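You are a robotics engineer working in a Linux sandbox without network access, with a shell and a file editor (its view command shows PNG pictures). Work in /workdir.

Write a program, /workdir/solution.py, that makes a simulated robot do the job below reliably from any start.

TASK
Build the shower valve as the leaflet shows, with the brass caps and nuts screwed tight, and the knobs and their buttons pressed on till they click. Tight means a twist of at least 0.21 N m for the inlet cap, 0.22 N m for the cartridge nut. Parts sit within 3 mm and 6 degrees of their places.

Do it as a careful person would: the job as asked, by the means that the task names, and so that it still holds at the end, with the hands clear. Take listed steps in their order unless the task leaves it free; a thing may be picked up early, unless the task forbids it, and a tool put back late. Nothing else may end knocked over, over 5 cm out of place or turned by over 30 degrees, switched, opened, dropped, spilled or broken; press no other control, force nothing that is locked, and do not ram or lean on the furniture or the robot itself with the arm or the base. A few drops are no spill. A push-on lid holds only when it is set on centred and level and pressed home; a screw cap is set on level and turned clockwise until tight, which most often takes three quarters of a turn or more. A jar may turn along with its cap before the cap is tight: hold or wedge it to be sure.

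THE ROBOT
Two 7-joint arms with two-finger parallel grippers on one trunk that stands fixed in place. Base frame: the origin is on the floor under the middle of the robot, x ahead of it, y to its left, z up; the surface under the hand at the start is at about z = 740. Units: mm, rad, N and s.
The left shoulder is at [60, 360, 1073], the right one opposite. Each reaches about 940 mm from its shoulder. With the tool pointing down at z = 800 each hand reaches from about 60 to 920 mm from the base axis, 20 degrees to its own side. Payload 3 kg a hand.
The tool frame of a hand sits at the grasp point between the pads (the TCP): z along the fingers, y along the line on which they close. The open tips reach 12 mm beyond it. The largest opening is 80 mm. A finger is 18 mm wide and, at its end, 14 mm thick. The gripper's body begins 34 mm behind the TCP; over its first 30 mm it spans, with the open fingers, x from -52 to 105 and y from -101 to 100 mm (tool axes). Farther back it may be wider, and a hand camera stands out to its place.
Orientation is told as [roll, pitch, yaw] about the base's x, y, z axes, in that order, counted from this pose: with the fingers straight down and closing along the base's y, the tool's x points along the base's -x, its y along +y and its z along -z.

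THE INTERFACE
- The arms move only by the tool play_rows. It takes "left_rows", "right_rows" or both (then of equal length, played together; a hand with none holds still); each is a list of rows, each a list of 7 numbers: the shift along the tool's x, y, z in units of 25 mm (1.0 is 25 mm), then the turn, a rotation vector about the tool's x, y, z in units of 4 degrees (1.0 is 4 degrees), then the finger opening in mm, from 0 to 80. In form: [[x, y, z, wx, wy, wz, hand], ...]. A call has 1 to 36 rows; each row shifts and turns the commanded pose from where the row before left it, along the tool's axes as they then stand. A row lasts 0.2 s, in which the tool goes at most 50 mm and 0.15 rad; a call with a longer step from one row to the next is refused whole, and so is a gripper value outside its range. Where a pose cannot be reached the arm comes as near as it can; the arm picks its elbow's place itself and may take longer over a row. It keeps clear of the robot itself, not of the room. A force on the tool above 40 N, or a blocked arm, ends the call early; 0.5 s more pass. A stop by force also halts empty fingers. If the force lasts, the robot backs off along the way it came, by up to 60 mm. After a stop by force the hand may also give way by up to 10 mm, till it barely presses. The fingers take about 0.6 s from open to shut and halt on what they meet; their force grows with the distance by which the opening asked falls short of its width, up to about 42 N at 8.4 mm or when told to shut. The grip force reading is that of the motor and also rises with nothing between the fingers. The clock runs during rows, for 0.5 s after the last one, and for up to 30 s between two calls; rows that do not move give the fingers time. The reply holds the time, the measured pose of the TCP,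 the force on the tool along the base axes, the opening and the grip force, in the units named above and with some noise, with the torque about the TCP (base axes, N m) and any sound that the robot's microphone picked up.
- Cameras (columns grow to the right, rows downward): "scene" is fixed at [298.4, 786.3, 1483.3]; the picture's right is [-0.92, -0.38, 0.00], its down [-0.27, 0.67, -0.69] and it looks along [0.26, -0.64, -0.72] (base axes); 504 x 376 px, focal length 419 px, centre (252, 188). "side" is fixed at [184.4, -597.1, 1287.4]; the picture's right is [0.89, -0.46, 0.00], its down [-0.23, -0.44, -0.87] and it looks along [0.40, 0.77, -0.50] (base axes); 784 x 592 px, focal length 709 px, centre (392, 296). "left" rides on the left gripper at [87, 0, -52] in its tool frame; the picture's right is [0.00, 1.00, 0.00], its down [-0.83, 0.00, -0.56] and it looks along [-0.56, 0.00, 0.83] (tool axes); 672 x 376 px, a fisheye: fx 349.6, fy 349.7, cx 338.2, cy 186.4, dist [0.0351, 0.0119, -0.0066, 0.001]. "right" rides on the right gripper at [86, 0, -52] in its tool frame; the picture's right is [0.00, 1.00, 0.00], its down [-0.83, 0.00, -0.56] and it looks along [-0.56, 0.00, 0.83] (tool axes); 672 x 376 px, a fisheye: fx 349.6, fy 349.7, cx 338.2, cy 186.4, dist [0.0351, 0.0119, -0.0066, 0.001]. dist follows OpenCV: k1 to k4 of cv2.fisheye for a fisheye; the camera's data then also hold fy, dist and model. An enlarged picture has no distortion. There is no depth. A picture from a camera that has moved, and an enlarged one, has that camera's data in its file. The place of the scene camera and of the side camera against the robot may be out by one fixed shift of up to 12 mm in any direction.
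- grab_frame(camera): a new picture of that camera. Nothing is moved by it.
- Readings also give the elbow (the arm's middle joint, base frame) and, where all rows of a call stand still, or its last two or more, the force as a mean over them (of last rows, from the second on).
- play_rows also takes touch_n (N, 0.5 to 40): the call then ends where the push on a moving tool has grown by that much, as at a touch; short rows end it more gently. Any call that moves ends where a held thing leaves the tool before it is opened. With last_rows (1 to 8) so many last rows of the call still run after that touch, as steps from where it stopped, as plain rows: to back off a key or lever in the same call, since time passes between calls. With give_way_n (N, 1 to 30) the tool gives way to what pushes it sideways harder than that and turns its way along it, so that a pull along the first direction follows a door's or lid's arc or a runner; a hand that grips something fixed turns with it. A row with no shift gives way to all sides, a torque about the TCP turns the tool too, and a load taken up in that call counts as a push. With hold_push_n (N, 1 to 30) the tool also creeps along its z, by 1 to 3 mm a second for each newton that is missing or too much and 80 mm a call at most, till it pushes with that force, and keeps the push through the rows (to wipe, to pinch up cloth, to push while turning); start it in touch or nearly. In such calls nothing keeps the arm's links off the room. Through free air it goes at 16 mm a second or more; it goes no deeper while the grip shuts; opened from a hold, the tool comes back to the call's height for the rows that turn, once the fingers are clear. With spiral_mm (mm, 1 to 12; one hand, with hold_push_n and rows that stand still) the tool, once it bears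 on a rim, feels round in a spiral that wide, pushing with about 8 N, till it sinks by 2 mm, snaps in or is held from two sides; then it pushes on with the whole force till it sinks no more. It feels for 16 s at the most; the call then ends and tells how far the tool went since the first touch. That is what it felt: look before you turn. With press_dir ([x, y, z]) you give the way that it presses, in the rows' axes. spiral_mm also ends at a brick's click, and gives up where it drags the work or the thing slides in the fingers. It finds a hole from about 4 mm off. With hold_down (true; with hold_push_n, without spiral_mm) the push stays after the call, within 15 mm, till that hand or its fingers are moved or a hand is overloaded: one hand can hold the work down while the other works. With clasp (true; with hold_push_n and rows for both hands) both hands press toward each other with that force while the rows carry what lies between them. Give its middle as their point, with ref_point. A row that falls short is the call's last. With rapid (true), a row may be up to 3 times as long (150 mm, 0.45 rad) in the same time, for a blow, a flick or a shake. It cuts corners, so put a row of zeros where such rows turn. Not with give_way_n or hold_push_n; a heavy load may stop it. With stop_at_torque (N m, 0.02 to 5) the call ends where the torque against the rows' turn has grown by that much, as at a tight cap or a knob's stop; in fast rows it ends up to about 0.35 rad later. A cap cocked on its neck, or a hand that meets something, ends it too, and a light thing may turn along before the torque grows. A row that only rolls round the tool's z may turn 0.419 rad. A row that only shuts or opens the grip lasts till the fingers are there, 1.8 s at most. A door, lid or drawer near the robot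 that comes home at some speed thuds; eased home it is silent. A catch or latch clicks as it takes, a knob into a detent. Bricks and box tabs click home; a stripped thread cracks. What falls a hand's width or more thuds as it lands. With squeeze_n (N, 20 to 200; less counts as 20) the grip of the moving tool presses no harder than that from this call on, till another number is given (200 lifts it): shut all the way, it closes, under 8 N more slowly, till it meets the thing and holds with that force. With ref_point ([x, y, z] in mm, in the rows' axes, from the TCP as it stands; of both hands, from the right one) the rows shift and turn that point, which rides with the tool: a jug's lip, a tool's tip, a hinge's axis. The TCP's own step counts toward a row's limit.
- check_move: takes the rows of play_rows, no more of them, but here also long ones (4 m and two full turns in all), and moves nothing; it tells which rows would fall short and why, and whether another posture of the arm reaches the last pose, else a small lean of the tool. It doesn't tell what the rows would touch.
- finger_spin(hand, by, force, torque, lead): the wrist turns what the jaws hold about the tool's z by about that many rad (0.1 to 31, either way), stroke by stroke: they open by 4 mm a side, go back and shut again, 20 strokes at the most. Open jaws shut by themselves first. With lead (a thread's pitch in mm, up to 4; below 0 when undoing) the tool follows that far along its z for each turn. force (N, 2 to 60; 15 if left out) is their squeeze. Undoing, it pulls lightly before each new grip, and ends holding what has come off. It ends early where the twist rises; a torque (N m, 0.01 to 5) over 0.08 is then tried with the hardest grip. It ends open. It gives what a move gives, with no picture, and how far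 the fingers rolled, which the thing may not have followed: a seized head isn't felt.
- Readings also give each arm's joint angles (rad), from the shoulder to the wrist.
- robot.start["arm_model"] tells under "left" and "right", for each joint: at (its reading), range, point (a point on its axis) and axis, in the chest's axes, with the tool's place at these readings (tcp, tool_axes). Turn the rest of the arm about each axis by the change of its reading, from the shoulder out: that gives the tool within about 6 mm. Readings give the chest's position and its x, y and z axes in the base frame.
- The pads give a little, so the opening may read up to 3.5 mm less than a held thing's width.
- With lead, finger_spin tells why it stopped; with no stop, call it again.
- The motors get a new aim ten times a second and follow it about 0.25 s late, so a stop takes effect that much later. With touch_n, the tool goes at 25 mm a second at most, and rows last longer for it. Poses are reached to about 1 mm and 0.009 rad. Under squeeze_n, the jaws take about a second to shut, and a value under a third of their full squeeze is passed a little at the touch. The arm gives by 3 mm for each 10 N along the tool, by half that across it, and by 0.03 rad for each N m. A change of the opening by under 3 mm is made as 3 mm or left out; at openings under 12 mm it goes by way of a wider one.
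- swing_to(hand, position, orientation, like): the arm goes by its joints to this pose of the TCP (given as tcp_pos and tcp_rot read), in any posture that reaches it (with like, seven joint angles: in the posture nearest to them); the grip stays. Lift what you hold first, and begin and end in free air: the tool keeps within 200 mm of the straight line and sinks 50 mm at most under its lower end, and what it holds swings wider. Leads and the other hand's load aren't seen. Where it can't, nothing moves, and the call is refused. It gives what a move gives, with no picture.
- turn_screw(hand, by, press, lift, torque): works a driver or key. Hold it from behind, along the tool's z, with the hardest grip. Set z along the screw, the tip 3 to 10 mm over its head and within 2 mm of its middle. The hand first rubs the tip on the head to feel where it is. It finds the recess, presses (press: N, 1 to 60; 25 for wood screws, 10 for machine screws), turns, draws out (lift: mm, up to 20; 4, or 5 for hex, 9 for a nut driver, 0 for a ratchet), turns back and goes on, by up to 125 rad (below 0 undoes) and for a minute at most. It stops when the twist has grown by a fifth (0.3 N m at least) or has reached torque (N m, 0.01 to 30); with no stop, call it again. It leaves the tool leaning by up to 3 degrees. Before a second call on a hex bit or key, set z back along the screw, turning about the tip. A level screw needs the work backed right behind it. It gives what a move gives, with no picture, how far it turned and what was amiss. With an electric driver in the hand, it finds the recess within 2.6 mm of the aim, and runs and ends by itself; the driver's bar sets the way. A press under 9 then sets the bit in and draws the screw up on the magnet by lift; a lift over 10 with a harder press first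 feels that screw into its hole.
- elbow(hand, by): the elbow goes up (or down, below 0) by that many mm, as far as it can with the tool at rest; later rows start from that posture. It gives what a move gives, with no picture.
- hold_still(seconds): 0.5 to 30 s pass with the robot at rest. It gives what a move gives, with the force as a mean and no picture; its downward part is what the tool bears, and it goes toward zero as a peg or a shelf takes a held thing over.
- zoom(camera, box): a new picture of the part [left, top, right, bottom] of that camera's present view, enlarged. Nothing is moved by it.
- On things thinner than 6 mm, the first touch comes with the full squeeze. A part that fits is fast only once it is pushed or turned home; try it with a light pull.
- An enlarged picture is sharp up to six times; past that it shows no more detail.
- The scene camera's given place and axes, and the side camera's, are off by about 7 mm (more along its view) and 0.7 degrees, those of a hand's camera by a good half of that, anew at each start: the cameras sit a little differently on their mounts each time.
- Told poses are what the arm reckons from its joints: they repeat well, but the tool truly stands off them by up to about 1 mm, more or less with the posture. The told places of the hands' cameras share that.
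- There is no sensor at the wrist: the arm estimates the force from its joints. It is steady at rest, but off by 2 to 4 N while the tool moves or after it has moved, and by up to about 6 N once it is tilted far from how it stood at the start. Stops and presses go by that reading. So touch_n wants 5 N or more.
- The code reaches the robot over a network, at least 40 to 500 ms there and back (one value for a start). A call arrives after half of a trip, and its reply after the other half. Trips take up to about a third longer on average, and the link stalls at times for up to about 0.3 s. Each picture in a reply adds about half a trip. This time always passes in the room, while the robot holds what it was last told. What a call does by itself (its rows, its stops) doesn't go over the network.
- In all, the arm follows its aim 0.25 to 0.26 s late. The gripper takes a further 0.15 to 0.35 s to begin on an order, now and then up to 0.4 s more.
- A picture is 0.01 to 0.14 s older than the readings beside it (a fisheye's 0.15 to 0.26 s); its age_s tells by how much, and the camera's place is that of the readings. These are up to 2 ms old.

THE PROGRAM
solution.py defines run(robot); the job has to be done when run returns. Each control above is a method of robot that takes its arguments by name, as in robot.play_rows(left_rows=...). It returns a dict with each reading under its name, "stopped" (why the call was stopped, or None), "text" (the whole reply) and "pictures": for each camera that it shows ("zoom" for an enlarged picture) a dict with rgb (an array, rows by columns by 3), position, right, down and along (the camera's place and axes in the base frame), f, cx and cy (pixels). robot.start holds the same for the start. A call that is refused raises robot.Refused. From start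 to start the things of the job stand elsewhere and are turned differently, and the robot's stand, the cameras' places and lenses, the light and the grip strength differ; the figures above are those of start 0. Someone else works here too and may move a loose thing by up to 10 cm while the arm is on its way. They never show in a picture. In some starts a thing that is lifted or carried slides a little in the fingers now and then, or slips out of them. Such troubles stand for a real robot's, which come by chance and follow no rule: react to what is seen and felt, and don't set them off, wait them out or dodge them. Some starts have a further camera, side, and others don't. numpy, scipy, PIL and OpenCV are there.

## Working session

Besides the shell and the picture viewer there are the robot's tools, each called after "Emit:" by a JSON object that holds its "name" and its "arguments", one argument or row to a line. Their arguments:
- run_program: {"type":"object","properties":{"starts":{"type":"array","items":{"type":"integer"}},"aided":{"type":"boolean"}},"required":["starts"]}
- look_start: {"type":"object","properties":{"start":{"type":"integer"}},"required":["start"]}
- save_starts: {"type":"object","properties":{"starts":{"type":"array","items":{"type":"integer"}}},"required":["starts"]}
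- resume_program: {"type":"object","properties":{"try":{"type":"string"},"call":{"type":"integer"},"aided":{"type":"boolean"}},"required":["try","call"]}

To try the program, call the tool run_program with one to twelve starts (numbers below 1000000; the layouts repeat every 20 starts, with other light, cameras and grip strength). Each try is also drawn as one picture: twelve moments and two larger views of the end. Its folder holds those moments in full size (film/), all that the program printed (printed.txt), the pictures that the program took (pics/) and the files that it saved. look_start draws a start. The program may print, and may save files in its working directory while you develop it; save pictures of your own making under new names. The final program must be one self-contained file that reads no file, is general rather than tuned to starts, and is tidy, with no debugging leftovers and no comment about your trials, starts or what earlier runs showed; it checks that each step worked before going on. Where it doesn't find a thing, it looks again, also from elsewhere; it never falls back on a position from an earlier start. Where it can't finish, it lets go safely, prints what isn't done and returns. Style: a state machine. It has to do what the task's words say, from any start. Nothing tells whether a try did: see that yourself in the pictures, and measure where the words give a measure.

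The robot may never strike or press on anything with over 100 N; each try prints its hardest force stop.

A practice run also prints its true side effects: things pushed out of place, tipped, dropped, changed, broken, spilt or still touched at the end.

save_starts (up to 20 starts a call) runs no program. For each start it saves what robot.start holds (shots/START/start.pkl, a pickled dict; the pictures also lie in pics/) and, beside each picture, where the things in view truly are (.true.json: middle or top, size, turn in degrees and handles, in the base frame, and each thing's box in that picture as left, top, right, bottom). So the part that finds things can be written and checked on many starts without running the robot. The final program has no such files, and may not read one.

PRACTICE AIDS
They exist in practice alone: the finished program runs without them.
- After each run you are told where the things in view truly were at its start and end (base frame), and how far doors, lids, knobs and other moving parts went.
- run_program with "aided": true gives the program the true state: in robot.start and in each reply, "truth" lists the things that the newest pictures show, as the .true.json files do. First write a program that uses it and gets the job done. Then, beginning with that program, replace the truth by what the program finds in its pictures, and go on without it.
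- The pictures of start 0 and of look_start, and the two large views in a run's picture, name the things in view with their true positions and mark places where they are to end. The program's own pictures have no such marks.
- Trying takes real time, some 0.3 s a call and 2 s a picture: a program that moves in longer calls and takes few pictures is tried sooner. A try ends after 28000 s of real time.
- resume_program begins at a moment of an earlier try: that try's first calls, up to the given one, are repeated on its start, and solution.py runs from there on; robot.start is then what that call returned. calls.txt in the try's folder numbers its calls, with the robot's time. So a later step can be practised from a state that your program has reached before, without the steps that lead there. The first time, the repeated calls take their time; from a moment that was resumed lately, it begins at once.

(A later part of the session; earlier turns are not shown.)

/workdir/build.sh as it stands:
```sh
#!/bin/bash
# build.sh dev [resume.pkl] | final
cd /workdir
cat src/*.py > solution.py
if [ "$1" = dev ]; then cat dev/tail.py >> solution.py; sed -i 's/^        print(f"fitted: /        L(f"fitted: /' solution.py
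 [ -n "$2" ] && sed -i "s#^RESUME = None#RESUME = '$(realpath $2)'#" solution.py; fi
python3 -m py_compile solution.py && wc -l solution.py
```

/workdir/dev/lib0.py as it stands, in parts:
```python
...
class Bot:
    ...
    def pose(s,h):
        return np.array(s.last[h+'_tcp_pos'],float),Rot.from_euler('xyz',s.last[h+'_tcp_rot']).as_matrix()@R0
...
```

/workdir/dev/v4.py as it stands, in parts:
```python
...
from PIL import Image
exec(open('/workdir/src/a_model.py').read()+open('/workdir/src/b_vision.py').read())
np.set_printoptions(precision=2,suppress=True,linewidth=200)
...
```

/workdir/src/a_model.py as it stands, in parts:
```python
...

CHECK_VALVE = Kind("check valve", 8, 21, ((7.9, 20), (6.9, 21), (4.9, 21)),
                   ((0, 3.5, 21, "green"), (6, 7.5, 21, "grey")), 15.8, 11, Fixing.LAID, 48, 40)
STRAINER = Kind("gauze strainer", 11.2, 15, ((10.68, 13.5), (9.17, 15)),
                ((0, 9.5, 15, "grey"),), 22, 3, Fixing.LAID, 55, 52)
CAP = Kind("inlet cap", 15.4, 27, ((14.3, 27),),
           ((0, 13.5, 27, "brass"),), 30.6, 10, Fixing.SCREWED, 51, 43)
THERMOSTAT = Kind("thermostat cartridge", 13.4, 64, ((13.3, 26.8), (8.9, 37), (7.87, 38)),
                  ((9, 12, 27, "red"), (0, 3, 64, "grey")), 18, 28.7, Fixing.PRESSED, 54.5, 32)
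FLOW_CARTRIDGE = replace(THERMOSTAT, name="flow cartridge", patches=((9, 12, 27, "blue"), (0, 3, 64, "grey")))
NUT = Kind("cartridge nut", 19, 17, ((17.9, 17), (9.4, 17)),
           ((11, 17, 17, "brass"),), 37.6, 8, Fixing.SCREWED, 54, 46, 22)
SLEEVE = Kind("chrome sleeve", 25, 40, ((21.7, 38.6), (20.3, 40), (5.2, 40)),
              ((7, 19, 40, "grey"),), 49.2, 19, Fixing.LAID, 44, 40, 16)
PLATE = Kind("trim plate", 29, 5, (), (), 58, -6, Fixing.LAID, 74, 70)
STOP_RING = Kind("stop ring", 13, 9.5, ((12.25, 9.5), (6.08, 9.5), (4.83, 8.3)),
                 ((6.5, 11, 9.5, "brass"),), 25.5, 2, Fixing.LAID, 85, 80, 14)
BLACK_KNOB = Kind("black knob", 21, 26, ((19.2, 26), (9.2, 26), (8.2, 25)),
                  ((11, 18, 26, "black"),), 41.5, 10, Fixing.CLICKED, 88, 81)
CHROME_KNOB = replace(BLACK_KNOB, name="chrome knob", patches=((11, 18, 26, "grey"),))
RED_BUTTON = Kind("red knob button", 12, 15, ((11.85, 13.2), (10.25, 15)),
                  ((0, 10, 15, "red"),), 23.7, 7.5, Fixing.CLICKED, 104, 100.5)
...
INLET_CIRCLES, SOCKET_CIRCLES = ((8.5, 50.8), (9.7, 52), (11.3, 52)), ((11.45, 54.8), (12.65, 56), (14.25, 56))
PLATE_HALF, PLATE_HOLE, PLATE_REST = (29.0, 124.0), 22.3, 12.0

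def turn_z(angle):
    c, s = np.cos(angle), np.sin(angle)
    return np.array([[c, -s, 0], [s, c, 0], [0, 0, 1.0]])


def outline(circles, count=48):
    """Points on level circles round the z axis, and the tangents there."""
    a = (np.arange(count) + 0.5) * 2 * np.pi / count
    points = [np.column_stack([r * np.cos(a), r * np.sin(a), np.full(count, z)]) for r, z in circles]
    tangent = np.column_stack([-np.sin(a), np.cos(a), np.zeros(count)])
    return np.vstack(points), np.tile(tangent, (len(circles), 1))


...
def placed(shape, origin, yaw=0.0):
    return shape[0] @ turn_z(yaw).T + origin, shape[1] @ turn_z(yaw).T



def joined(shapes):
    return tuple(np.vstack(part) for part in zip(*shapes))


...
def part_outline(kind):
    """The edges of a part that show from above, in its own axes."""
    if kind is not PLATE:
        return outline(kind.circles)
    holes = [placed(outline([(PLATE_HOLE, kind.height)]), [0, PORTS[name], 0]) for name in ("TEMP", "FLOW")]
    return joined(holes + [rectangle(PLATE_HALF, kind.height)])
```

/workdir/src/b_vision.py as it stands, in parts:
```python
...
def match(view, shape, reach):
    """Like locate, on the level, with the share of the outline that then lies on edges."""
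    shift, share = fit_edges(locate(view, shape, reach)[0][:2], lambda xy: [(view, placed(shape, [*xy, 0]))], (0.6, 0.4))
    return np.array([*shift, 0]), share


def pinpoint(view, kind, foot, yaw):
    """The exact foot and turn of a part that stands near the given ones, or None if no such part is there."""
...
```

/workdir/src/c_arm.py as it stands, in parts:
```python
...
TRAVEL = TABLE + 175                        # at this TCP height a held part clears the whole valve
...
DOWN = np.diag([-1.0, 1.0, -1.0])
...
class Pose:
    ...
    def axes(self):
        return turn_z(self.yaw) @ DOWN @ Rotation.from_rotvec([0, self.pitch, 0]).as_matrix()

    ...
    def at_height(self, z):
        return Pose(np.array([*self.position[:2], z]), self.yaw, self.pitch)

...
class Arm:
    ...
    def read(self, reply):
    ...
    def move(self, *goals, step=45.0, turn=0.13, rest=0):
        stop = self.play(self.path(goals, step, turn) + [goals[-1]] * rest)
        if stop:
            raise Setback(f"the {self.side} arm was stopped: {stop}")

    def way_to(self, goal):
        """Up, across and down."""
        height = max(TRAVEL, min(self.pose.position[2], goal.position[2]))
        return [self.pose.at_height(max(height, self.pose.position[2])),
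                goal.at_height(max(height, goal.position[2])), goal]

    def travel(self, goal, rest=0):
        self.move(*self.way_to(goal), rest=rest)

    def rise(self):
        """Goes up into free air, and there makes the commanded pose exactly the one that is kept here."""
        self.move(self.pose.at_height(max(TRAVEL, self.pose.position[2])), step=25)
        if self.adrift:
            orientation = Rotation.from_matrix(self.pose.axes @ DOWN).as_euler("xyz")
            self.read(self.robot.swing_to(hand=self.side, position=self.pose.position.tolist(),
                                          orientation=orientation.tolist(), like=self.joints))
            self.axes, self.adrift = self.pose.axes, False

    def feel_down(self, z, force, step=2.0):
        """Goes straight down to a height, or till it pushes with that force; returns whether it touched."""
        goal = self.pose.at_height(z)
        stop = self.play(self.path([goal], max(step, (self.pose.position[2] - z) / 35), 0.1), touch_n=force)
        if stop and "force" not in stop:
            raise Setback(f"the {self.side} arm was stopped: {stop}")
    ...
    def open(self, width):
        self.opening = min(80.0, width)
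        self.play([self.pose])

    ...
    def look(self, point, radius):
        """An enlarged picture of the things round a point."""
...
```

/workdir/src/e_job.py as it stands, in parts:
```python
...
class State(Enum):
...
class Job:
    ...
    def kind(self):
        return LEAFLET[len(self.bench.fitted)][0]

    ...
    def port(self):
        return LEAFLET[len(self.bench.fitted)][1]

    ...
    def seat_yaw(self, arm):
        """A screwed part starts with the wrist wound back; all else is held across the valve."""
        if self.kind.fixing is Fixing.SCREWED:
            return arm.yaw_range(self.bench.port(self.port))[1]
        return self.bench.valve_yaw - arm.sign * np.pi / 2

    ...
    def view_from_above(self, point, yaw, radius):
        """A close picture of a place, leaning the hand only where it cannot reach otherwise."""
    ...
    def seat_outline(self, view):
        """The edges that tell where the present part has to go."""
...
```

```bash
cd /workdir && cat src/e_job.py
```

```text
# ---------------------------------------------------------------- the job

AREA = Grid((190, -720), (980, 760), 2.0)
STATIONS = [(290, 540), (450, 540), (610, 540), (760, 540), (760, 320), (610, 320), (450, 320), (290, 320),
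            (290, 100), (450, 100), (610, 100), (750, 100)]     # of the left hand; the right one's are opposite
SURVEY_HEIGHT = 1060.0
LEANS = (0.0, 0.26, -0.26, 0.52, -0.52, 0.75)
PITCH = 1.5                                                     # of the threads
TRIES = 9                                                       # setbacks that one step may have


class State(Enum):
    SURVEY = auto()
    CALIBRATE = auto()
    CHOOSE = auto()
    SEARCH = auto()
    PICK = auto()
    SET_ASIDE = auto()
    ALIGN = auto()
    INSERT = auto()
    PRESS = auto()
    SCREW = auto()
    CHECK = auto()
    RECOVER = auto()
    FINISH = auto()
    DONE = auto()


def grasp_pose(thing, yaw, pitch):
    lowest = TABLE + 1.5 + 5 * np.cos(pitch) + 9 * abs(np.sin(pitch))
    middle = np.array([*thing.foot[:2], max(thing.foot[2] + thing.kind.grip_at + 5, lowest)])
    return Pose.placing(np.array([0, 0, TIP - 5]), middle, yaw, pitch)


def gaze_pose(point, yaw, pitch=0.0):
    return Pose.placing(GAZE, point, yaw, pitch)


def jaw_gap(kind):
    return min(80.0, kind.grip_width + 14)


class Job:
    """The state machine. Each state is a method that does its work and returns the next state."""

    def __init__(self, robot):
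        self.arms = [Arm(robot, "left"), Arm(robot, "right")]
        self.bench = Bench()
        self.views = {}         # of the last survey, for each arm
        self.thing = None       # the loose part that is being fetched
        self.grasp = None
        self.in_hand = None     # how the held part looked when it was taken
        self.lost_at = None     # where a part was last known to be
        self.seat = None
        self.setbacks = 0

    def run(self):
        state = State.SURVEY
        while state is not State.DONE:
            try:
                state = getattr(self, state.name.lower())()
            except (Setback, self.arm.robot.Refused) as trouble:
                print(f"{state.name}: {trouble}")
                self.setbacks += 1
                if state is State.FINISH:
                    break
                state = State.RECOVER if self.setbacks <= TRIES else State.FINISH
        for kind, port in LEAFLET[len(self.bench.fitted):]:
            print(f"not done: {kind.name} on {port}")

    @property
    def kind(self):
        return LEAFLET[len(self.bench.fitted)][0]

    @property
    def port(self):
        return LEAFLET[len(self.bench.fitted)][1]

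    def missing(self):
        """The kinds that are still needed and whose place is not known."""
        kinds = [kind for kind, _ in LEAFLET[len(self.bench.fitted):]]
        for thing in self.bench.loose:
            kinds.remove(thing.kind)
        return kinds

    def use(self, arm):
        """Makes an arm the working one and gets the other out of its way."""
        for other in self.arms:
            if other is not arm and np.linalg.norm(other.pose.position - other.home.position) > 1:
                self.arm = other
                other.travel(other.home)
        self.arm = arm

    def foot_height(self):
        return self.arm.measured.position[2] - TIP - self.kind.grip_at - TABLE

    def tcp_height(self, foot):
        return TABLE + foot + self.kind.grip_at + TIP

    # -------- finding things

    def overlook(self, arm, places):
        """Wide pictures from those of the places that the arm reaches."""
        self.use(arm)
        views = []
        for place in places:
            pose = Pose(np.array([*place, SURVEY_HEIGHT]), 0.0)
            if arm.reaches(*arm.way_to(pose)):
                arm.travel(pose, rest=2)
                views.append(arm.look_wide())
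        return views

    def overlook_all(self):
        for arm in self.arms:
            self.views[arm] = self.overlook(arm, [(x, y * arm.sign) for x, y in STATIONS])
            if arm.mat is None:
                arm.mat = mat_colour(self.views[arm])
                for view in self.views[arm]:
                    view.mat = arm.mat
        return sum(self.views.values(), [])

    def survey(self):
        if not self.bench.survey_valve(self.overlook_all(), AREA):
            raise Setback("the valve is not to be seen")
        return State.CALIBRATE

    def calibrate(self):
        """Each camera looks at the valve from all sides, which tells how it sits on its mount."""
        bench, found = self.bench, []
        for arm in reversed(self.arms):
            self.use(arm)
            point = bench.valve + turn_z(bench.valve_yaw) @ [-15, 35 * arm.sign, 35]
            views = list(self.views[arm])
            for turn, yaw in enumerate(np.linspace(*arm.yaw_range(point), 7)):
                pose = gaze_pose(point, yaw).raised(90 * (turn % 3 == 1))
                if arm.reaches(*arm.way_to(pose)):
                    arm.travel(pose, rest=2)
                    views.append(arm.look(point, 70))
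            arm.mount, valve, yaw, share = calibrate(views, bench.valve, bench.valve_yaw)
            if share < 0.3:
                raise Setback(f"the {arm.side} camera's pictures do not fit the valve")
            found.append([*valve, yaw])
        bench.valve, bench.valve_yaw = np.mean(found, axis=0)[:3], np.mean(found, axis=0)[3]
        views = sum(self.views.values(), [])
        bench.survey_table(views, AREA)
        bench.survey_parts(views, AREA, self.missing())
        return State.CHOOSE

    def search(self):
        """Looks for the part round the place where it last was, then over the whole table."""
        if self.lost_at is not None:
            x, y = self.lost_at[:2]
            arm = min(self.arms, key=lambda a: np.linalg.norm(a.shoulder - self.lost_at) - 150 * (a is self.arm))
            views = self.overlook(arm, [(np.clip(x + ahead, 270, 750), y) for ahead in (-130, -40, 50)])
            self.lost_at = None
        else:
            views = self.overlook_all()
            self.setbacks += 3
        self.bench.forget(views)
        self.bench.survey_parts(views, AREA, self.missing())
        return State.CHOOSE if self.setbacks <= TRIES else State.FINISH

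    # -------- fetching a part

    def seat_yaw(self, arm):
        """A screwed part starts with the wrist wound back; all else is held across the valve."""
        if self.kind.fixing is Fixing.SCREWED:
            return arm.yaw_range(self.bench.port(self.port))[1]
        return self.bench.valve_yaw - arm.sign * np.pi / 2

    def serves(self, arm):
        """Whether an arm can fit the present part."""
        seat, yaw = self.bench.port(self.port, self.kind.seat), self.seat_yaw(arm)
        poses = gaze_pose(seat + [0, 0, 30], yaw), Pose(seat + [0, 0, TIP + self.kind.grip_at], yaw)
        return all(arm.stretch(pose) < 698 for pose in poses)

    def grasps(self, thing, arm, pitches=LEANS):
        """(cost, pose) of the ways in which an arm can take a thing."""
        low, high = arm.yaw_range(thing.foot)
        yaws = thing.yaw + np.pi * np.arange(-2.5, 3) if thing.kind is PLATE else np.arange(-24, 25) * np.pi / 12
        for pitch in pitches:
            for yaw in yaws[(yaws > low) & (yaws < high)]:
                pose = grasp_pose(thing, yaw, pitch)
                stretch = max(arm.stretch(pose), arm.stretch(pose.at_height(TRAVEL)))
                gap = self.bench.clearance(pose, jaw_gap(thing.kind), thing) if stretch < 700 else 0
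                if gap > 3:
                    yield (8 * (pitch != 0) + 8 * abs(pitch) + max(0, 14 - gap) ** 2 / 6 + max(0, stretch - 600) / 50
                           + 0.2 * abs(yaw - self.seat_yaw(arm))), pose

    def choose(self):
        if len(self.bench.fitted) == len(LEAFLET):
            return State.FINISH
        things = [thing for thing in self.bench.loose if thing.kind is self.kind]
        if not things:
            return State.SEARCH
        seat = self.bench.port(self.port)
        options = [(cost + 10 * (not self.serves(arm)) + 0.3 * (arm is not self.arm)
                    + np.linalg.norm(thing.foot - seat) / 150 + np.linalg.norm(arm.shoulder - seat) / 200, arm, thing, pose)
                   for thing in things for arm in self.arms for cost, pose in self.grasps(thing, arm)]
        for _, arm, thing, pose in sorted(options, key=lambda option: option[0])[:30]:
            if arm.reaches(*arm.way_to(pose)):
                self.use(arm)
                self.thing, self.grasp = thing, pose
                return State.PICK
        self.bench.loose = [thing for thing in self.bench.loose if thing not in things]
        raise Setback(f"no hand can get at the {self.kind.name}")

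    def view_from_above(self, point, yaw, radius):
        """A close picture of a place, leaning the hand only where it cannot reach otherwise."""
        arm = self.arm
        for pitch in (0.0, 0.26, -0.26, 0.52):
            pose = gaze_pose(point, yaw, pitch)
            if arm.stretch(pose) < 703 and self.bench.clearance(pose, 80) > 10:
                arm.travel(pose, rest=2)
                return arm.look(point, radius)
        raise Setback("the place cannot be looked at")

    def held_look(self):
        """Where the held part shows in the camera, in mm across the line of sight; None if it does not show."""
        arm, thing = self.arm, self.thing
        turn = arm.measured_axes @ self.grasp.axes.T
        points, tangents = placed(part_outline(thing.kind), thing.foot - self.grasp.position, thing.yaw)
        points, tangents = points @ turn.T + arm.measured.position, tangents @ turn.T
        view = arm.look(points.mean(axis=0), thing.kind.radius + 14)
        shown = view.shows(view.project(points))
        shift, fit = locate(view, (points[shown], tangents[shown]), 6, plane=view.axes)
        return (shift @ view.axes)[:2] if fit > 0.25 else None

    def pick(self):
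        arm, thing, kind = self.arm, self.thing, self.kind
        arm.opening = jaw_gap(kind)
        view = self.view_from_above(thing.foot + [0, 0, kind.circles[0][1] if kind.circles else kind.height],
                                    self.grasp.yaw, 90 if kind is PLATE else kind.radius + 14)
        found = pinpoint(view, kind, thing.foot, thing.yaw)
        if found is None:
            self.bench.loose.remove(thing)
            self.lost_at = thing.foot
            raise Setback(f"the {kind.name} is no longer where it was")
        self.grasp = grasp_pose(Thing(kind, found[0]), self.grasp.yaw + found[1] - thing.yaw, self.grasp.pitch)
        thing.foot, thing.yaw = found
        self.bench.loose.remove(thing)
        self.lost_at = thing.foot
        arm.move(self.grasp.at_height(arm.pose.position[2]), self.grasp.raised(70))
        if arm.feel_down(self.grasp.position[2], TOUCH, step=4):
            raise Setback(f"the hand met something on its way to the {kind.name}")
        arm.shut()
        if not -4.5 < arm.width - kind.grip_width < 1.5:
            arm.open(jaw_gap(kind))
            raise Setback(f"the fingers did not find the {kind.name}")
        self.in_hand = self.held_look()
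        arm.move(self.grasp.raised(20), step=10)
        return State.ALIGN if self.grasp.pitch == 0 and self.serves(arm) else State.SET_ASIDE

    def set_aside(self):
        """Stands the held part on a free spot from where it can be taken straight."""
        arm, kind = self.arm, self.kind
        hold = self.grasp.axes.T @ (self.thing.foot - self.grasp.position)
        helpers = [other for other in self.arms if self.serves(other)]
        for spot in self.bench.free_spots(arm.pose.position, kind.radius + 30):
            thing = Thing(kind, spot, self.thing.yaw)
            if not any(cost < 3 for other in helpers for cost, _ in self.grasps(thing, other, [0.0])):
                continue
            ways = sorted(self.grasps(thing, arm, [self.grasp.pitch]), key=lambda way: way[0])
            if ways and ways[0][0] < 15 and arm.reaches(*arm.way_to(ways[0][1])):
                break
        else:
            raise Setback("there is no free spot on the table")
        pose = Pose.placing(hold, spot, ways[0][1].yaw, self.grasp.pitch)
        arm.travel(pose.raised(25))
        arm.feel_down(pose.position[2] - 8, TOUCH)
        arm.open(jaw_gap(kind))
        self.bench.loose.append(thing)
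        arm.rise()
        return State.CHOOSE

    # -------- fitting it

    def seat_outline(self, view):
        """The edges that tell where the present part has to go."""
        bench, kind = self.bench, self.kind
        if kind in (RED_BUTTON, BLUE_BUTTON):
            return placed(part_outline(BLACK_KNOB), bench.port(self.port, BLACK_KNOB.seat))
        if kind in (PLATE, STOP_RING, BLACK_KNOB, CHROME_KNOB):
            names = ("TEMP", "FLOW") if kind is PLATE else (self.port,)
            return joined([placed(outline(SLEEVE.circles[:2]), bench.port(name, SLEEVE.seat)) for name in names])
        bare = [name for name in LABEL_HALF if all(port != name for _, port in bench.fitted)]
        return placed(valve_edges(view, bench.valve, bench.valve_yaw, bare), bench.valve, bench.valve_yaw)

    def align(self):
        arm, kind = self.arm, self.kind
        seat = self.bench.port(self.port, kind.seat)
        view = self.view_from_above(seat, self.seat_yaw(arm), 32 if kind.seat > 75 else 60)
        now = self.held_look()
        if now is None or self.in_hand is None or np.linalg.norm(now - self.in_hand) > 0.8:
            raise Setback(f"the {kind.name} has slid in the fingers")
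        shift, share = match(view, self.seat_outline(view), 3)
        if share < 0.3:
            raise Setback(f"the seat of the {kind.name} is not to be seen")
        self.seat = seat + shift
        return State.INSERT

    def insert(self):
        arm, kind = self.arm, self.kind
        above = Pose(np.array([*self.seat[:2], self.tcp_height(self.bench.stack_top(self.port) + 4)]), self.seat_yaw(arm))
        arm.move(above.at_height(arm.pose.position[2]), above, rest=2)
        arm.feel_down(self.tcp_height(kind.seat - 3), TOUCH)
        if self.foot_height() > kind.entered:
            arm.spiral(3, 10)
            arm.feel_down(self.tcp_height(kind.seat - 3), TOUCH)
        if self.foot_height() > kind.entered:
            raise Setback(f"the {kind.name} does not go in")
        return {Fixing.LAID: State.CHECK, Fixing.SCREWED: State.SCREW}.get(kind.fixing, State.PRESS)

    def is_home(self, foot):
        clicked = self.kind.fixing is not Fixing.CLICKED or "snap" in self.arm.sounds or "click" in self.arm.sounds
        return clicked and abs(foot - self.kind.seat) < 1.8

    def press(self):
        """Twisting keeps a cartridge from jamming in its bore; a knob or a button goes on straight."""
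        for force in (14, 24, 30, 30, 30):
            self.arm.push(force, 0.3 if self.kind.fixing is Fixing.PRESSED else 0.0)
            if force == 30 and self.is_home(self.foot_height()):
                break
        return State.CHECK

    def wind_back(self, yaw, squeeze):
        """Lets go of a screwed part, turns back and takes it anew."""
        arm, kind = self.arm, self.kind
        held_at = arm.measured.at_height(max(arm.measured.position[2], self.tcp_height(kind.seat))).position
        arm.release(kind.grip_width + 9)
        arm.roll(arm.pose.yaw - yaw, 0.41)
        arm.move(replace(arm.pose, position=arm.pose.position + (held_at - arm.measured.position) * [0.6, 0.6, 1]))
        arm.open(kind.grip_width + 2)
        arm.shut(squeeze)

    def tighten(self):
        """Turns on slowly with the hardest grip; returns whether the part held against the twist that is asked."""
        arm = self.arm
        low, high = arm.yaw_range(self.seat)
        for twist, angle in ((0.25, 0.5), (0.38, 0.8), (0.25, 0.4)):
            self.wind_back((low + high) / 2, 200)
            stop = arm.roll(angle, 0.04, PITCH, stop_at_torque=twist)
            if twist < 0.3 and "torque" not in (stop or ""):
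                return False
        return True

    def screw(self):
        arm = self.arm
        low, high = arm.yaw_range(self.seat)
        arm.roll(arm.pose.yaw - low, 0.2, hold_push_n=7, stop_at_torque=0.3)
        for stroke in range(8):
            self.wind_back(high, 24)
            stop = arm.roll(high - low, 0.3, PITCH, stop_at_torque=0.25)
            if (stop or stroke >= 3) and self.tighten():
                return State.CHECK
        raise Setback(f"the {self.kind.name} does not get tight")

    def check(self):
        """Lets go and feels for the part's top; a part that is pressed on gets more force till it is home."""
        arm, kind = self.arm, self.kind
        arm.release(kind.grip_width + 9)
        top = TABLE + kind.seat + kind.height + TIP
        arm.move(arm.pose.at_height(top + 12), step=15)
        arm.move(Pose(np.array([*self.seat[:2], top + 12]), arm.pose.yaw))
        arm.open(kind.straddle)
        pressed = kind.fixing in (Fixing.PRESSED, Fixing.CLICKED)
        for force in (TOUCH, 20, 30, 40) if pressed else (TOUCH, 12):
            arm.feel_down(top - (5 + 0.4 * force), force)
            foot = arm.measured.position[2] - top + kind.seat
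            if self.is_home(foot):
                break
        arm.rise()
        if not self.is_home(foot):
            self.setbacks = TRIES
            raise Setback(f"the {kind.name} stands {foot - kind.seat:.1f} mm off its seat")
        print(f"fitted: {kind.name} on {self.port}")
        self.bench.fitted.append((kind, self.port))
        self.setbacks, self.lost_at, arm.sounds = 0, None, ""
        return State.CHOOSE

    # -------- setbacks and the end

    def recover(self):
        arm = self.arm
        holding = arm.opening == 0 and arm.width > 5
        if arm.opening == 0 and not holding:
            self.lost_at = arm.measured.position
        arm.rise()
        if self.bench.table is None:
            return State.SURVEY
        return State.SET_ASIDE if holding else State.CHOOSE

    def finish(self):
        arm = self.arm
        if arm.opening == 0 and arm.width > 5:
            self.set_aside()
        arm.rise()
        arm.travel(arm.home)
        return State.DONE


def run(robot):
    Job(robot).run()
```

```bash
cd /workdir && cat dev/tail.py dev/sum.sh dev/ld.py dev/r3.py dev/s1.py dev/mont.py; cat truth0.py | head -50
```

```text
# ======== dev logging (not part of the final program)
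import time as _time, pickle as _pickle, builtins as _b, traceback as _tb
np.set_printoptions(precision=2, suppress=True, linewidth=220)
_LOG = open("log.txt", "w", buffering=1)
def L(*a): _b.print(*a, file=_LOG)
def print(*a):
    L("PRINT", *a)
    if not str(a[0]).startswith("not done"): _b.print(f"[{_P.n}]", *(str(x)[:150] for x in a))
class _P:
    n = 0; clock = 0; job = None; truth = []
class _Proxy:
    def __init__(s, r): s._r = r; s.start = r.start; s.Refused = r.Refused
    def __getattr__(s, name):
        f = getattr(s._r, name)
        def g(**k):
            _P.n += 1
            r = f(**k); _P.clock = r.get("clock", _P.clock); _P.last = r
            if name == "check_move":
                if "fall short" in r["text"]: L(f"  {_P.n} check_move short", r["text"][:150])
            elif name == "zoom":
                _P.truth = r.get("truth", []); a = _P.job.arm
                L(f"  {_P.n} zoom {k['box']} tcp={a.measured.position} cmd-meas={a.pose.position - a.measured.position}")
            else:
                h = k.get("hand") or ("left" if "left_rows" in k else "right")
                o = {a: b for a, b in k.items() if not a.endswith("_rows") and a not in ("like", "hand")}
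                extra = [l for l in r["text"].split("\n") if not l.startswith(("left", "right", "chest", "clock")) and "topped" not in l and "stops so far" not in l]
                L(f"  {_P.n} t={r['clock']} {name[:5]} {h[0]} n={len(k.get(h + '_rows', []))} {o} p={r[h + '_tcp_pos']} r={r[h + '_tcp_rot']} F={r[h + '_wrist_force']} Tz={r[h + '_ft_torque'][2]} w={r[h + '_grip_width']} g={r[h + '_grasp_force']} q7={r[h + '_joint angles'][6]}", (r["stopped"] or "").replace("the force on the tool changed by as much as was asked", "TOUCH").split("; the comm")[0].replace("stopped in ", "")[:170], extra or "")
            return r
        return g
def _near(name, p):
    T = [t for t in _P.truth if t["name"] == name]
    if not T: return None
    t = min(T, key=lambda t: np.hypot(t["centre"][0] - p[0], t["centre"][1] - p[1]))
    return np.array(t["centre"]) - p, t["tilt"], t["yaw"], t["foot_top_z"]
def _wrap(name, show):
    f = globals()[name]
    def g(*a, **k):
        r = f(*a, **k); L("   ", name, *show(r, *a)); return r
    globals()[name] = g
_wrap("calibrate", lambda r, v, *a: (len(v), r[0][:3], r[0][3:] * 1000, r[1], r[2] * 1000, r[3]))
_wrap("match", lambda r, *a: r)
_wrap("pinpoint", lambda r, v, kind, foot, yaw: (kind.name, r, "truth-found", _near(kind.name, (r[0] if r else foot) + [0, 0, kind.height / 2])))
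_held = Job.held_look
def _h(s):
    r = _held(s); c = s.arm.measured.position + s.arm.measured_axes @ s.grasp.axes.T @ (s.thing.foot + [0, 0, s.kind.height / 2] - s.grasp.position)
    L("    held", s.kind.name, r, "truth-exp", _near(s.kind.name, c)); return r
Job.held_look = _h
_zoom = Arm.zoom
def _z(s, box):
    v = _zoom(s, box)
    _pickle.dump(dict(tcp=s.measured.position, side=s.side, mount=s.mount, mat=s.mat, truth=_P.truth, state=_P.state, step=len(_P.job.bench.fitted), axes=s.measured_axes, cam={k: x for k, x in _P.last["pictures"]["zoom"].items() if k != "rgb"}), open(f"z{_P.n:04d}.pkl", "wb"))
    return v
Arm.zoom = _z
def _state(name):
    f = getattr(Job, name)
    def g(s):
        _P.state = name; L(name.upper(), len(s.bench.fitted), "call", _P.n); t = _time.process_time()
        _pickle.dump((name, s.bench.valve, s.bench.valve_yaw, s.bench.board, s.bench.table, s.bench.rest and (s.bench.rest.foot, s.bench.rest.yaw), [(x.kind.name, x.foot, x.yaw) for x in s.bench.loose], len(s.bench.fitted), [(a.mount, a.mat) for a in s.arms], s.lost_at), open(f"s{_P.n:04d}.pkl", "wb")) if name == "choose" else None
        r = f(s)
        if name in ("calibrate", "search"): L("    loose", [(x.kind.name[:9], x.foot[:2].round()) for x in s.bench.loose], "missing", [k.name for k in s.missing()], s.bench.board)
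        if name == "choose" and r is State.PICK: L("    ", s.kind.name, s.arm.side, s.thing.foot, "yaw %.2f pitch %.2f" % (s.grasp.yaw, s.grasp.pitch), "gap %.0f" % s.bench.clearance(s.grasp, jaw_gap(s.kind), s.thing), "cpu %.1f" % (_time.process_time() - t))
        return r
    setattr(Job, name, g)
for _s in State:
    if _s is not State.DONE: _state(_s.name.lower())
RESUME = None
def run(robot):
    job = _P.job = Job(_Proxy(robot))
    if RESUME:
        K = {k.name: k for k, _ in LEAFLET}; b = job.bench
        _, b.valve, b.valve_yaw, b.board, b.table, rest, loose, n, cal, job.lost_at = _pickle.load(open(RESUME, "rb"))
        b.rest = rest and Thing(PLATE, *rest); b.loose = [Thing(K[k], f, y) if k != PLATE.name else b.rest for k, f, y in loose]; b.fitted = list(LEAFLET[:n])
        for a, (m, c) in zip(job.arms, cal): a.mount, a.mat = m, c
        job.survey = lambda: (job.arms[0].rise(), job.arms[1].rise(), State.CHOOSE)[2]
    job.run()
    _b.print("fitted", len(job.bench.fitted), "calls", _P.n, "clock", _P.clock)
#!/bin/bash
grep -v "zoom\|^  [0-9]* t=\|^CHOOSE\|^PICK\|^ALIGN\|^INSERT\|^CHECK\|^PRESS\|^SCREW" /workdir/runs/$1/log.txt | sed 's/array(//g; s/  */ /g; s/\([0-9]\.[0-9][0-9]\)[0-9]*/\1/g' | cut -c1-${2:-170}
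import sys,pickle,glob,time,json
sys.path.insert(0,'/workdir')
exec(''.join(open(f).read() for f in sorted(glob.glob('/workdir/src/*.py'))))
from PIL import Image
np.set_printoptions(precision=2,suppress=True,linewidth=200)
def metas(run): return [(int(f[-8:-4]),pickle.load(open(f,'rb'))) for f in sorted(glob.glob(f'/workdir/runs/{run}/z*.pkl'))]
def ldv(run,n,m=None,mount=None):
    m=m or pickle.load(open(f'/workdir/runs/{run}/z{n:04d}.pkl','rb'))
    F=sorted(glob.glob(f'/workdir/runs/{run}/pics/*_zoom.png'),key=lambda x:int(x.split('/')[-1].split('_')[0])); Z=sorted(glob.glob(f'/workdir/runs/{run}/z*.pkl')); f=F[len(F)-len(Z)+Z.index(f'/workdir/runs/{run}/z{n:04d}.pkl')]
    p=dict(m['cam'],rgb=np.array(Image.open(f).convert('RGB'))); v=View(p,m['tcp'],m['mount'] if mount is None else mount,m['mat']); v.rgb=p['rgb']; v.m=m; v.n=n; v.file=f; return v
def draw(v,P,col=(255,0,255),im=None):
    im=v.rgb.copy() if im is None else im
    for u in v.project(P):
        if np.all(np.abs(u)<1e4): cv2.circle(im,(int(round(u[0]*16)),int(round(u[1]*16))),20,col,-1,cv2.LINE_AA,4)
    return im
from ld import *
K={k.name:k for k,_ in LEAFLET}
R={}; RC=rectangle((29,124),5)
for run in sys.argv[1:]:
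  last=None
  for n,m in metas(run):
    if m['state']=='pick' and last!=(m['step'],'pick') and m['tcp'][2]>860:
        kind=LEAFLET[m['step']][0]; v=ldv(run,n,m)
        g=m['tcp']+m['axes']@GAZE; foot=np.array([*g[:2],740.])
        if kind is PLATE:
            T=[t for t in m['truth'] if t['name']==kind.name]
            if not T or T[0]['foot_top_z'][0]!=752: continue
            foot[2]=752
            def arr(x): return [(v,placed(joined([placed(outline([(x[3],5)]),[0,s*x[4],0]) for s in(1,-1)]+[(RC[0]*[x[5]/29,1,1],RC[1])]),[*x[:2],752],x[2]))]
            x,s=fit_edges([*foot[:2],0,24,36,29],arr,(1.2,.8,.6,.4)); print('plate',x,s); Image.fromarray(draw(v,arr(x)[0][1][0])).save('/workdir/pics/b.png'); continue
        foot=foot+locate(v,placed(part_outline(kind),foot),8)[0]
        C=np.array(kind.circles)
        x,s=fit_edges(np.r_[foot[:2],C[:,0]*1.01],lambda x:[(v,placed(outline(np.c_[x[2:],C[:,1]]),[*x[:2],740]))],(.8,.6,.4,.4))
        if s>.5: R.setdefault(kind.name,[]).append(np.r_[x[2:],s])
for k,r in R.items(): print(k,K[k].circles,np.median(r,0),np.std(r,0),len(r))
from ld import *
run='025_start1'
V=[ldv(run,n,m) for n,m in metas(run) if 269<n<282 and m['state']=='search']
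for v in V:
    print(v.n,v.tcp)
    for k in dict.fromkeys(k for k,_ in LEAFLET):
        if k is not PLATE: print('  ',k.name,[(round(float(s),2),p.round()) for s,p in sightings(v,k,AREA) if s>.25])
Image.fromarray(np.hstack([v.rgb for v in V])).save('/workdir/pics/a.png')
import sys
from PIL import Image, ImageDraw
def mont(files,out,cols=3,scale=1.0):
    ims=[Image.open(f).convert('RGB') for f in files]
    ims=[i.resize((int(i.width*scale),int(i.height*scale)),Image.LANCZOS) for i in ims]
    w=max(i.width for i in ims); h=max(i.height for i in ims)
    W=Image.new('RGB',(w*cols,h*((len(ims)+cols-1)//cols)))
    for k,(i,f) in enumerate(zip(ims,files)):
        ImageDraw.Draw(i).text((3,3),f.split('/')[-1],fill=(255,255,0))
        W.paste(i,((k%cols)*w,(k//cols)*h))
    W.save(out)
if __name__=='__main__':
    mont(sys.argv[4:],sys.argv[1],int(sys.argv[2]),float(sys.argv[3]))
import json,glob,pickle
import numpy as np
def truth(s):
    T={}
    for f in glob.glob(f'/workdir/shots/{s}/pics/*.true.json'):
        for t in json.load(open(f))['things']:
            T[(t['name'],tuple(t['centre']))]=t
    return list(T.values())
if __name__=='__main__':
  for s in range(20):
    T=truth(s)
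    P=np.array([t['centre'] for t in T])
    pl=[t for t in T if t['name']=='trim plate'][0]
    R=[t for t in T if t['name']!='trim plate']
    gap=min((np.hypot(*(np.array(a['centre'][:2])-b['centre'][:2]))-a['size'][0]/2-b['size'][0]/2,a['name'],b['name']) for i,a in enumerate(R) for b in R[:i])
    print(s,P.min(0),P.max(0),pl['centre'],pl['yaw'],max(t['tilt'] for t in T),set(t['foot_top_z'][0] for t in T),gap)
  S={}
  for s in range(20):
    for t in truth(s): S.setdefault(t['name'],set()).add(tuple(t['size']))
  print(S)
```

View /workdir/start0/pics/000_side.png

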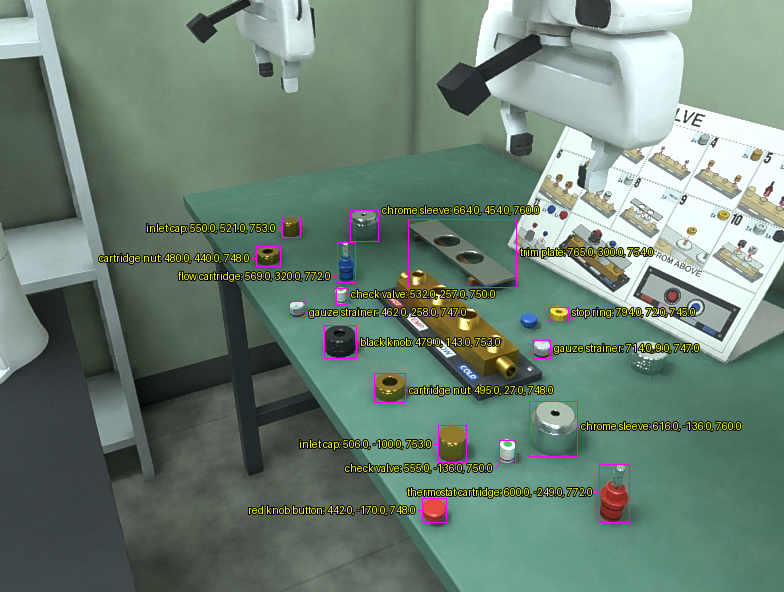

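```bash
cd /workdir && ls runs | tail -8; ls runs/025_start1 | head -20; ls runs/025_start1/*.pkl | grep '/s0'; dev/sum.sh 025_start1 200 | tail -50
```

```text
019_start1
020_start1
021_start1
022_start1
023_start1
024_start1
025_start1
025_start2
calls.txt
film
film.png
log.txt
pics
printed.txt
s0117.pkl
s0137.pkl
s0160.pkl
s0181.pkl
s0202.pkl
s0260.pkl
s0269.pkl
s0278.pkl
s0282.pkl
s0291.pkl
s0309.pkl
s0373.pkl
s0397.pkl
s0421.pkl
runs/025_start1/s0117.pkl
runs/025_start1/s0137.pkl
runs/025_start1/s0160.pkl
runs/025_start1/s0181.pkl
runs/025_start1/s0202.pkl
runs/025_start1/s0260.pkl
runs/025_start1/s0269.pkl
runs/025_start1/s0278.pkl
runs/025_start1/s0282.pkl
runs/025_start1/s0291.pkl
runs/025_start1/s0309.pkl
runs/025_start1/s0373.pkl
runs/025_start1/s0397.pkl
runs/025_start1/s0421.pkl
runs/025_start1/s0479.pkl
runs/025_start1/s0548.pkl
runs/025_start1/s0568.pkl
runs/025_start1/s0588.pkl
runs/025_start1/s0607.pkl
runs/025_start1/s0611.pkl
runs/025_start1/s0621.pkl
runs/025_start1/s0625.pkl
runs/025_start1/s0634.pkl
runs/025_start1/s0652.pkl
runs/025_start1/s0670.pkl
runs/025_start1/s0688.pkl
runs/025_start1/s0706.pkl
runs/025_start1/s0724.pkl
runs/025_start1/s0742.pkl
 match [ 0.27 -0.31 0. ] 0.59
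 pinpoint trim plate ([350.32, 207.74, 740. ]), np.float64(0.00)) truth-found ([-0.32, 0.26, -0.5 ]), 0, -90.0, [740.0, 745.0])
 held trim plate [-0.02 -0.61] truth-exp ([-0.1 , 0.12, 0.3 ]), 0, -90.0, [740.0, 745.0])
 held trim plate [ 0.04 -0.61] truth-exp ([-0.3 , -0.08, -0. ]), 0, -90.0, [939.0, 944.0])
 match [-0.01 1.1 0. ] 0.22
PRINT ALIGN: the seat of the trim plate is not to be seen
RECOVER 12 call 681
SET_ASIDE 12 call 682
 trim plate right [350. 208. 740.] yaw 1.58 pitch 0.00 gap 33 cpu 0.0
 match [0.04 0.74 0. ] 0.60
 pinpoint trim plate ([350.07, 208.8 , 740. ]), np.float64(0.00)) truth-found ([-0.07, 0.2 , -0.5 ]), 0, -90.0, [740.0, 745.0])
 held trim plate [ 0.04 -0.71] truth-exp ([-0.11, 0.1 , 0.6 ]), 0, -90.0, [740.0, 745.0])
 held trim plate [ 0.08 -0.66] truth-exp ([-0.2, 0.5, 0.6]), 0, -90.0, [939.0, 944.0])
 match [-0.19 1. 0. ] 0.22
PRINT ALIGN: the seat of the trim plate is not to be seen
RECOVER 12 call 699
SET_ASIDE 12 call 700
 trim plate right [350. 208. 740.] yaw 1.58 pitch 0.00 gap 33 cpu 0.0
 match [ 0.54 -0.12 0. ] 0.60
 pinpoint trim plate ([350.54, 207.92, 740. ]), np.float64(0.00)) truth-found ([-0.54, 0.08, -0.5 ]), 0, -90.0, [740.0, 745.0])
 held trim plate [ 0.09 -0.46] truth-exp ([0.19, 0.1 , 0.6 ]), 0, -90.0, [740.0, 745.0])
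 held trim plate [ 0.09 -0.46] truth-exp ([0.09, 0.9 , 0.1 ]), 0, -90.0, [939.0, 944.0])
 match [-0.18 0.84 0. ] 0.18
PRINT ALIGN: the seat of the trim plate is not to be seen
RECOVER 12 call 717
SET_ASIDE 12 call 718
 trim plate right [350. 208. 740.] yaw 1.58 pitch 0.00 gap 33 cpu 0.0
 match [0.12 0. 0. ] 0.59
 pinpoint trim plate ([350.13, 207.99, 740. ]), np.float64(0.00)) truth-found ([-0.13, 0.01, -0.5 ]), 0, -90.0, [740.0, 745.0])
 held trim plate [ 0.41 -0.06] truth-exp ([ 0.39, -0.02, 1.3 ]), 0, -90.0, [740.0, 745.0])
 held trim plate [0.12 0.29] truth-exp ([-0.41, 0.38, 0.6 ]), 0, -90.0, [939.0, 945.0])
 match [-0.25 1. 0. ] 0.20
PRINT ALIGN: the seat of the trim plate is not to be seen
RECOVER 12 call 735
SET_ASIDE 12 call 736
 trim plate right [350. 208. 740.] yaw 1.58 pitch 0.00 gap 33 cpu 0.0
 match [0.69 0.27 0. ] 0.60
 pinpoint trim plate ([350.71, 208.59, 740. ]), np.float64(0.00)) truth-found ([-0.71, -0.59, -0.5 ]), 0, -90.0, [740.0, 745.0])
 held trim plate [ 0.29 -0.96] truth-exp ([-0.12, -0.73, 0.7 ]), 0, -90.0, [740.0, 745.0])
 held trim plate [ 0.24 -0.94] truth-exp ([ 0.18, -0.42, 0.3 ]), 0, -90.0, [939.0, 944.0])
 match [-0.05 1.06 0. ] 0.19
PRINT ALIGN: the seat of the trim plate is not to be seen
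FINISH 12 call 753
SET_ASIDE 12 call 753
PRINT not done: trim plate on MIDDLE
PRINT not done: stop ring on TEMP
PRINT not done: black knob on TEMP
PRINT not done: chrome knob on FLOW
PRINT not done: red knob button on TEMP
PRINT not done: blue knob button on FLOW
```

```bash
cd /workdir && python3 - <<'E'
import re
def sub(f,a,b,n=1):
    s=open(f).read(); assert s.count(a)>=1,(f,a); open(f,'w').write(s.replace(a,b) if n==0 else s.replace(a,b,n))
A='src/a_model.py'
sub(A,'((7.9, 20), (6.9, 21), (4.9, 21))','((8.05, 20), (7.0, 21), (4.97, 21))')
sub(A,'((10.68, 13.5), (9.17, 15))','((10.85, 13.5), (9.32, 15))')
sub(A,'((14.3, 27),)','((14.56, 27),)')
sub(A,'((13.3, 26.8), (8.9, 37), (7.87, 38))','((13.54, 26.8), (9.03, 37), (8.0, 38))')
sub(A,'((17.9, 17), (9.4, 17))','((18.26, 17), (9.57, 17))')
sub(A,'((21.7, 38.6), (20.3, 40), (5.2, 40))','((22.0, 38.6), (20.6, 40), (5.25, 40))')
sub(A,'((12.25, 9.5), (6.08, 9.5), (4.83, 8.3))','((12.45, 9.5), (6.18, 9.5), (4.9, 8.3))')
sub(A,'((19.2, 26), (9.2, 26), (8.2, 25))','((19.5, 26), (9.36, 26), (8.35, 25))')
sub(A,'((11.85, 13.2), (10.25, 15))','((12.05, 13.2), (10.42, 15))')
sub(A,'PLATE_HALF, PLATE_HOLE, PLATE_REST = (29.0, 124.0), 22.3, 12.0','PLATE_HALF, PLATE_HOLE, PLATE_REST = (29.0, 124.0), ((22.9, 4.2), (23.8, 5)), 12.0')
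sub(A,'outline([(PLATE_HOLE, kind.height)])','outline(PLATE_HOLE, 24)')
sub(A,'+ origin, shape[1] @ turn_z(yaw).T\n\n\n\n','+ origin, shape[1] @ turn_z(yaw).T\n\n\n')
C='src/c_arm.py'
sub(C,'''        self.move(*self.way_to(goal), rest=rest)

    def rise(self):
        """Goes up into free air, and there makes the commanded pose exactly the one that is kept here."""
        self.move(self.pose.at_height(max(TRAVEL, self.pose.position[2])), step=25)
        if self.adrift:
            orientation = Rotation.from_matrix(self.pose.axes @ DOWN).as_euler("xyz")
            self.read(self.robot.swing_to(hand=self.side, position=self.pose.position.tolist(),
                                          orientation=orientation.tolist(), like=self.joints))
            self.axes, self.adrift = self.pose.axes, False
''','''        self.move(*self.way_to(goal), rest=rest)
        if rest and np.linalg.norm(self.measured.position - goal.position) > 1.5:
            self.settle()

    def settle(self):
        """In free air, makes the commanded pose exactly the one that is kept here."""
        orientation = Rotation.from_matrix(self.pose.axes @ DOWN).as_euler("xyz")
        self.read(self.robot.swing_to(hand=self.side, position=self.pose.position.tolist(),
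                                      orientation=orientation.tolist(), like=self.joints))
        self.axes, self.adrift = self.pose.axes, False

    def rise(self):
        self.move(self.pose.at_height(max(TRAVEL, self.pose.position[2])), step=25)
        if self.adrift:
            self.settle()
''')
J='src/e_job.py'
sub(J,'''        self.seat = None
''','''        self.seats = {}         # where each port was last seen
''')
sub(J,'''    def missing(self):''','''    @property
    def seat(self):
        return self.seats[self.port]

    def missing(self):''')
sub(J,'''        if kind in (PLATE, STOP_RING, BLACK_KNOB, CHROME_KNOB):
            names = ("TEMP", "FLOW") if kind is PLATE else (self.port,)
            return joined([placed(outline(SLEEVE.circles[:2]), bench.port(name, SLEEVE.seat)) for name in names])
''','''        if kind in (STOP_RING, BLACK_KNOB, CHROME_KNOB):
            return placed(outline(SLEEVE.circles[:2]), bench.port(self.port, SLEEVE.seat))
''')
sub(J,'''        view = self.view_from_above(seat, self.seat_yaw(arm), 32 if kind.seat > 75 else 60)
        now''','''        self.hover(seat, self.seat_yaw(arm))
        now''')
sub(J,'''        shift, share = match(view, self.seat_outline(view), 3)
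''','''        if kind is PLATE:       # it hides its seat, which lies between the sleeves
            self.seats[self.port] = (self.seats["TEMP"] + self.seats["FLOW"]) / 2
            return State.INSERT
        view = arm.look(seat, 32 if kind.seat > 75 else 60)
        shift, share = match(view, self.seat_outline(view), 3)
''')
sub(J,'self.seat = seat + shift','self.seats[self.port] = seat + shift')
sub(J,'''    def view_from_above(self, point, yaw, radius):
        """A close picture of a place, leaning the hand only where it cannot reach otherwise."""''','''    def hover(self, point, yaw):
        """Brings the camera over a place, leaning the hand only where it cannot reach otherwise."""''')
sub(J,'''                arm.travel(pose, rest=2)
                return arm.look(point, radius)
''','''                return arm.travel(pose, rest=2)
''')
sub(J,'''        view = self.view_from_above(thing.foot + [0, 0, kind.circles[0][1] if kind.circles else kind.height],
                                    self.grasp.yaw, 90 if kind is PLATE else kind.radius + 14)
        found = pinpoint(view, kind, thing.foot, thing.yaw)
''','''        top = thing.foot + [0, 0, kind.circles[0][1] if kind.circles else kind.height]
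        self.hover(top + (50 * self.grasp.axes[:, 0] if kind is PLATE else 0), self.grasp.yaw)
        found = pinpoint(arm.look(top, 130 if kind is PLATE else kind.radius + 14), kind, thing.foot, thing.yaw)
''')
E
./build.sh dev runs/025_start1/s0588.pkl; grep -n "^CHOOSE 12" runs/025_start1/log.txt | head -2; sed -n 585,592p runs/025_start1/calls.txt | cut -c1-200
```

```text
1271 solution.py
715:CHOOSE 12 call 588
744:CHOOSE 12 call 607
585 903.0 s play_rows
586 905.2 s play_rows
587 906.6 s play_rows
588 907.4 s swing_to
589 907.5 s check_move
590 911.1 s play_rows
591 915.7 s play_rows
592 915.8 s zoom
```

```bash
cd /workdir && sed -i 's/^        job.survey = lambda/        job.seats = {p: b.port(p) for p in PORTS}\n        job.survey = lambda/' dev/tail.py && ./build.sh dev runs/025_start1/s0588.pkl
```

```text
1272 solution.py
```

Emit:
{"name": "resume_program", "arguments": {
  "try": "025_start1",
  "call": 588,
  "aided": true
}}

```text
start 1: the program crashed; ended at 907 s after 0 calls; force stops 0; side effects: none; picture: runs/026_start1/film.png
truly, at the start (base frame, mm): check valve middle [552.0, 359.0, 750.0], turned -109.0 degrees; gauze strainer middle [419.0, 411.0, 747.0], turned 30.0 degrees; check valve middle [417.0, -254.0, 750.0], turned 114.0 degrees; gauze strainer middle [582.0, -144.0, 747.0], turned -61.0 degrees; thermostat cartridge middle [634.0, -177.0, 772.0], turned 103.0 degrees; chrome sleeve middle [427.0, 205.0, 760.0], turned 53.0 degrees; flow cartridge middle [624.0, 37.0, 772.0], turned 92.0 degrees; chrome sleeve middle [469.0, -358.0, 760.0], turned -172.0 degrees; trim plate middle [615.0, 200.0, 754.0], turned -90.0 degrees; stop ring middle [346.0, -245.0, 745.0], turned -19.0 degrees; inlet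 cap middle [358.0, 130.0, 753.0], turned 93.0 degrees; inlet cap middle [355.0, -57.0, 753.0], turned -169.0 degrees; cartridge nut middle [340.0, 0.0, 748.0], turned 6.0 degrees; black knob middle [526.0, 163.0, 753.0], turned -6.0 degrees; red knob button middle [347.0, -322.0, 748.0], turned -130.0 degrees; cartridge nut middle [578.0, -212.0, 748.0], turned -107.0 degrees
truly, at the end (base frame, mm): check valve middle [480.0, 98.0, 790.0], turned -109.0 degrees; gauze strainer middle [480.0, 98.0, 799.0], turned 30.0 degrees; check valve middle [481.0, -98.0, 790.0], turned 113.0 degrees; gauze strainer middle [481.0, -97.0, 799.0], turned -77.0 degrees; thermostat cartridge middle [481.0, 36.0, 804.0], turned 107.0 degrees; chrome sleeve middle [480.0, 37.0, 800.0], turned 53.0 degrees; flow cartridge middle [481.0, -36.0, 804.0], turned 99.0 degrees; chrome sleeve middle [480.0, -36.0, 800.0], turned -172.0 degrees; trim plate middle [615.0, 200.0, 754.0], turned -90.0 degrees; stop ring middle [346.0, -245.0, 745.0], turned -19.0 degrees; inlet cap middle [480.0, 98.0, 796.0], turned 116.0 degrees; inlet cap middle [480.0, -98.0, 796.0], turned -168.0 degrees; cartridge nut middle [480.0, 36.0, 794.0], turned 15.0 degrees; black knob middle [526.0, 163.0, 753.0], turned -6.0 degrees; red knob button middle [347.0, -322.0, 748.0], turned -130.0 degrees; cartridge nut middle [480.0, -36.0, 794.0], turned -76.0 degrees
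Traceback (most recent call last):
  File "solution.py", line 1263, in run
    job = _P.job = Job(_Proxy(robot))
                   ~~~^^^^^^^^^^^^^^^
  File "solution.py", line 830, in __init__
    self.arms = [Arm(robot, "left"), Arm(robot, "right")]
                 ~~~^^^^^^^^^^^^^^^
  File "solution.py", line 439, in __init__
    self.lens = robot.start["pictures"][side]
                ~~~~~~~~~~~~~~~~~~~~~~~^^^^^^
KeyError: 'left'
```

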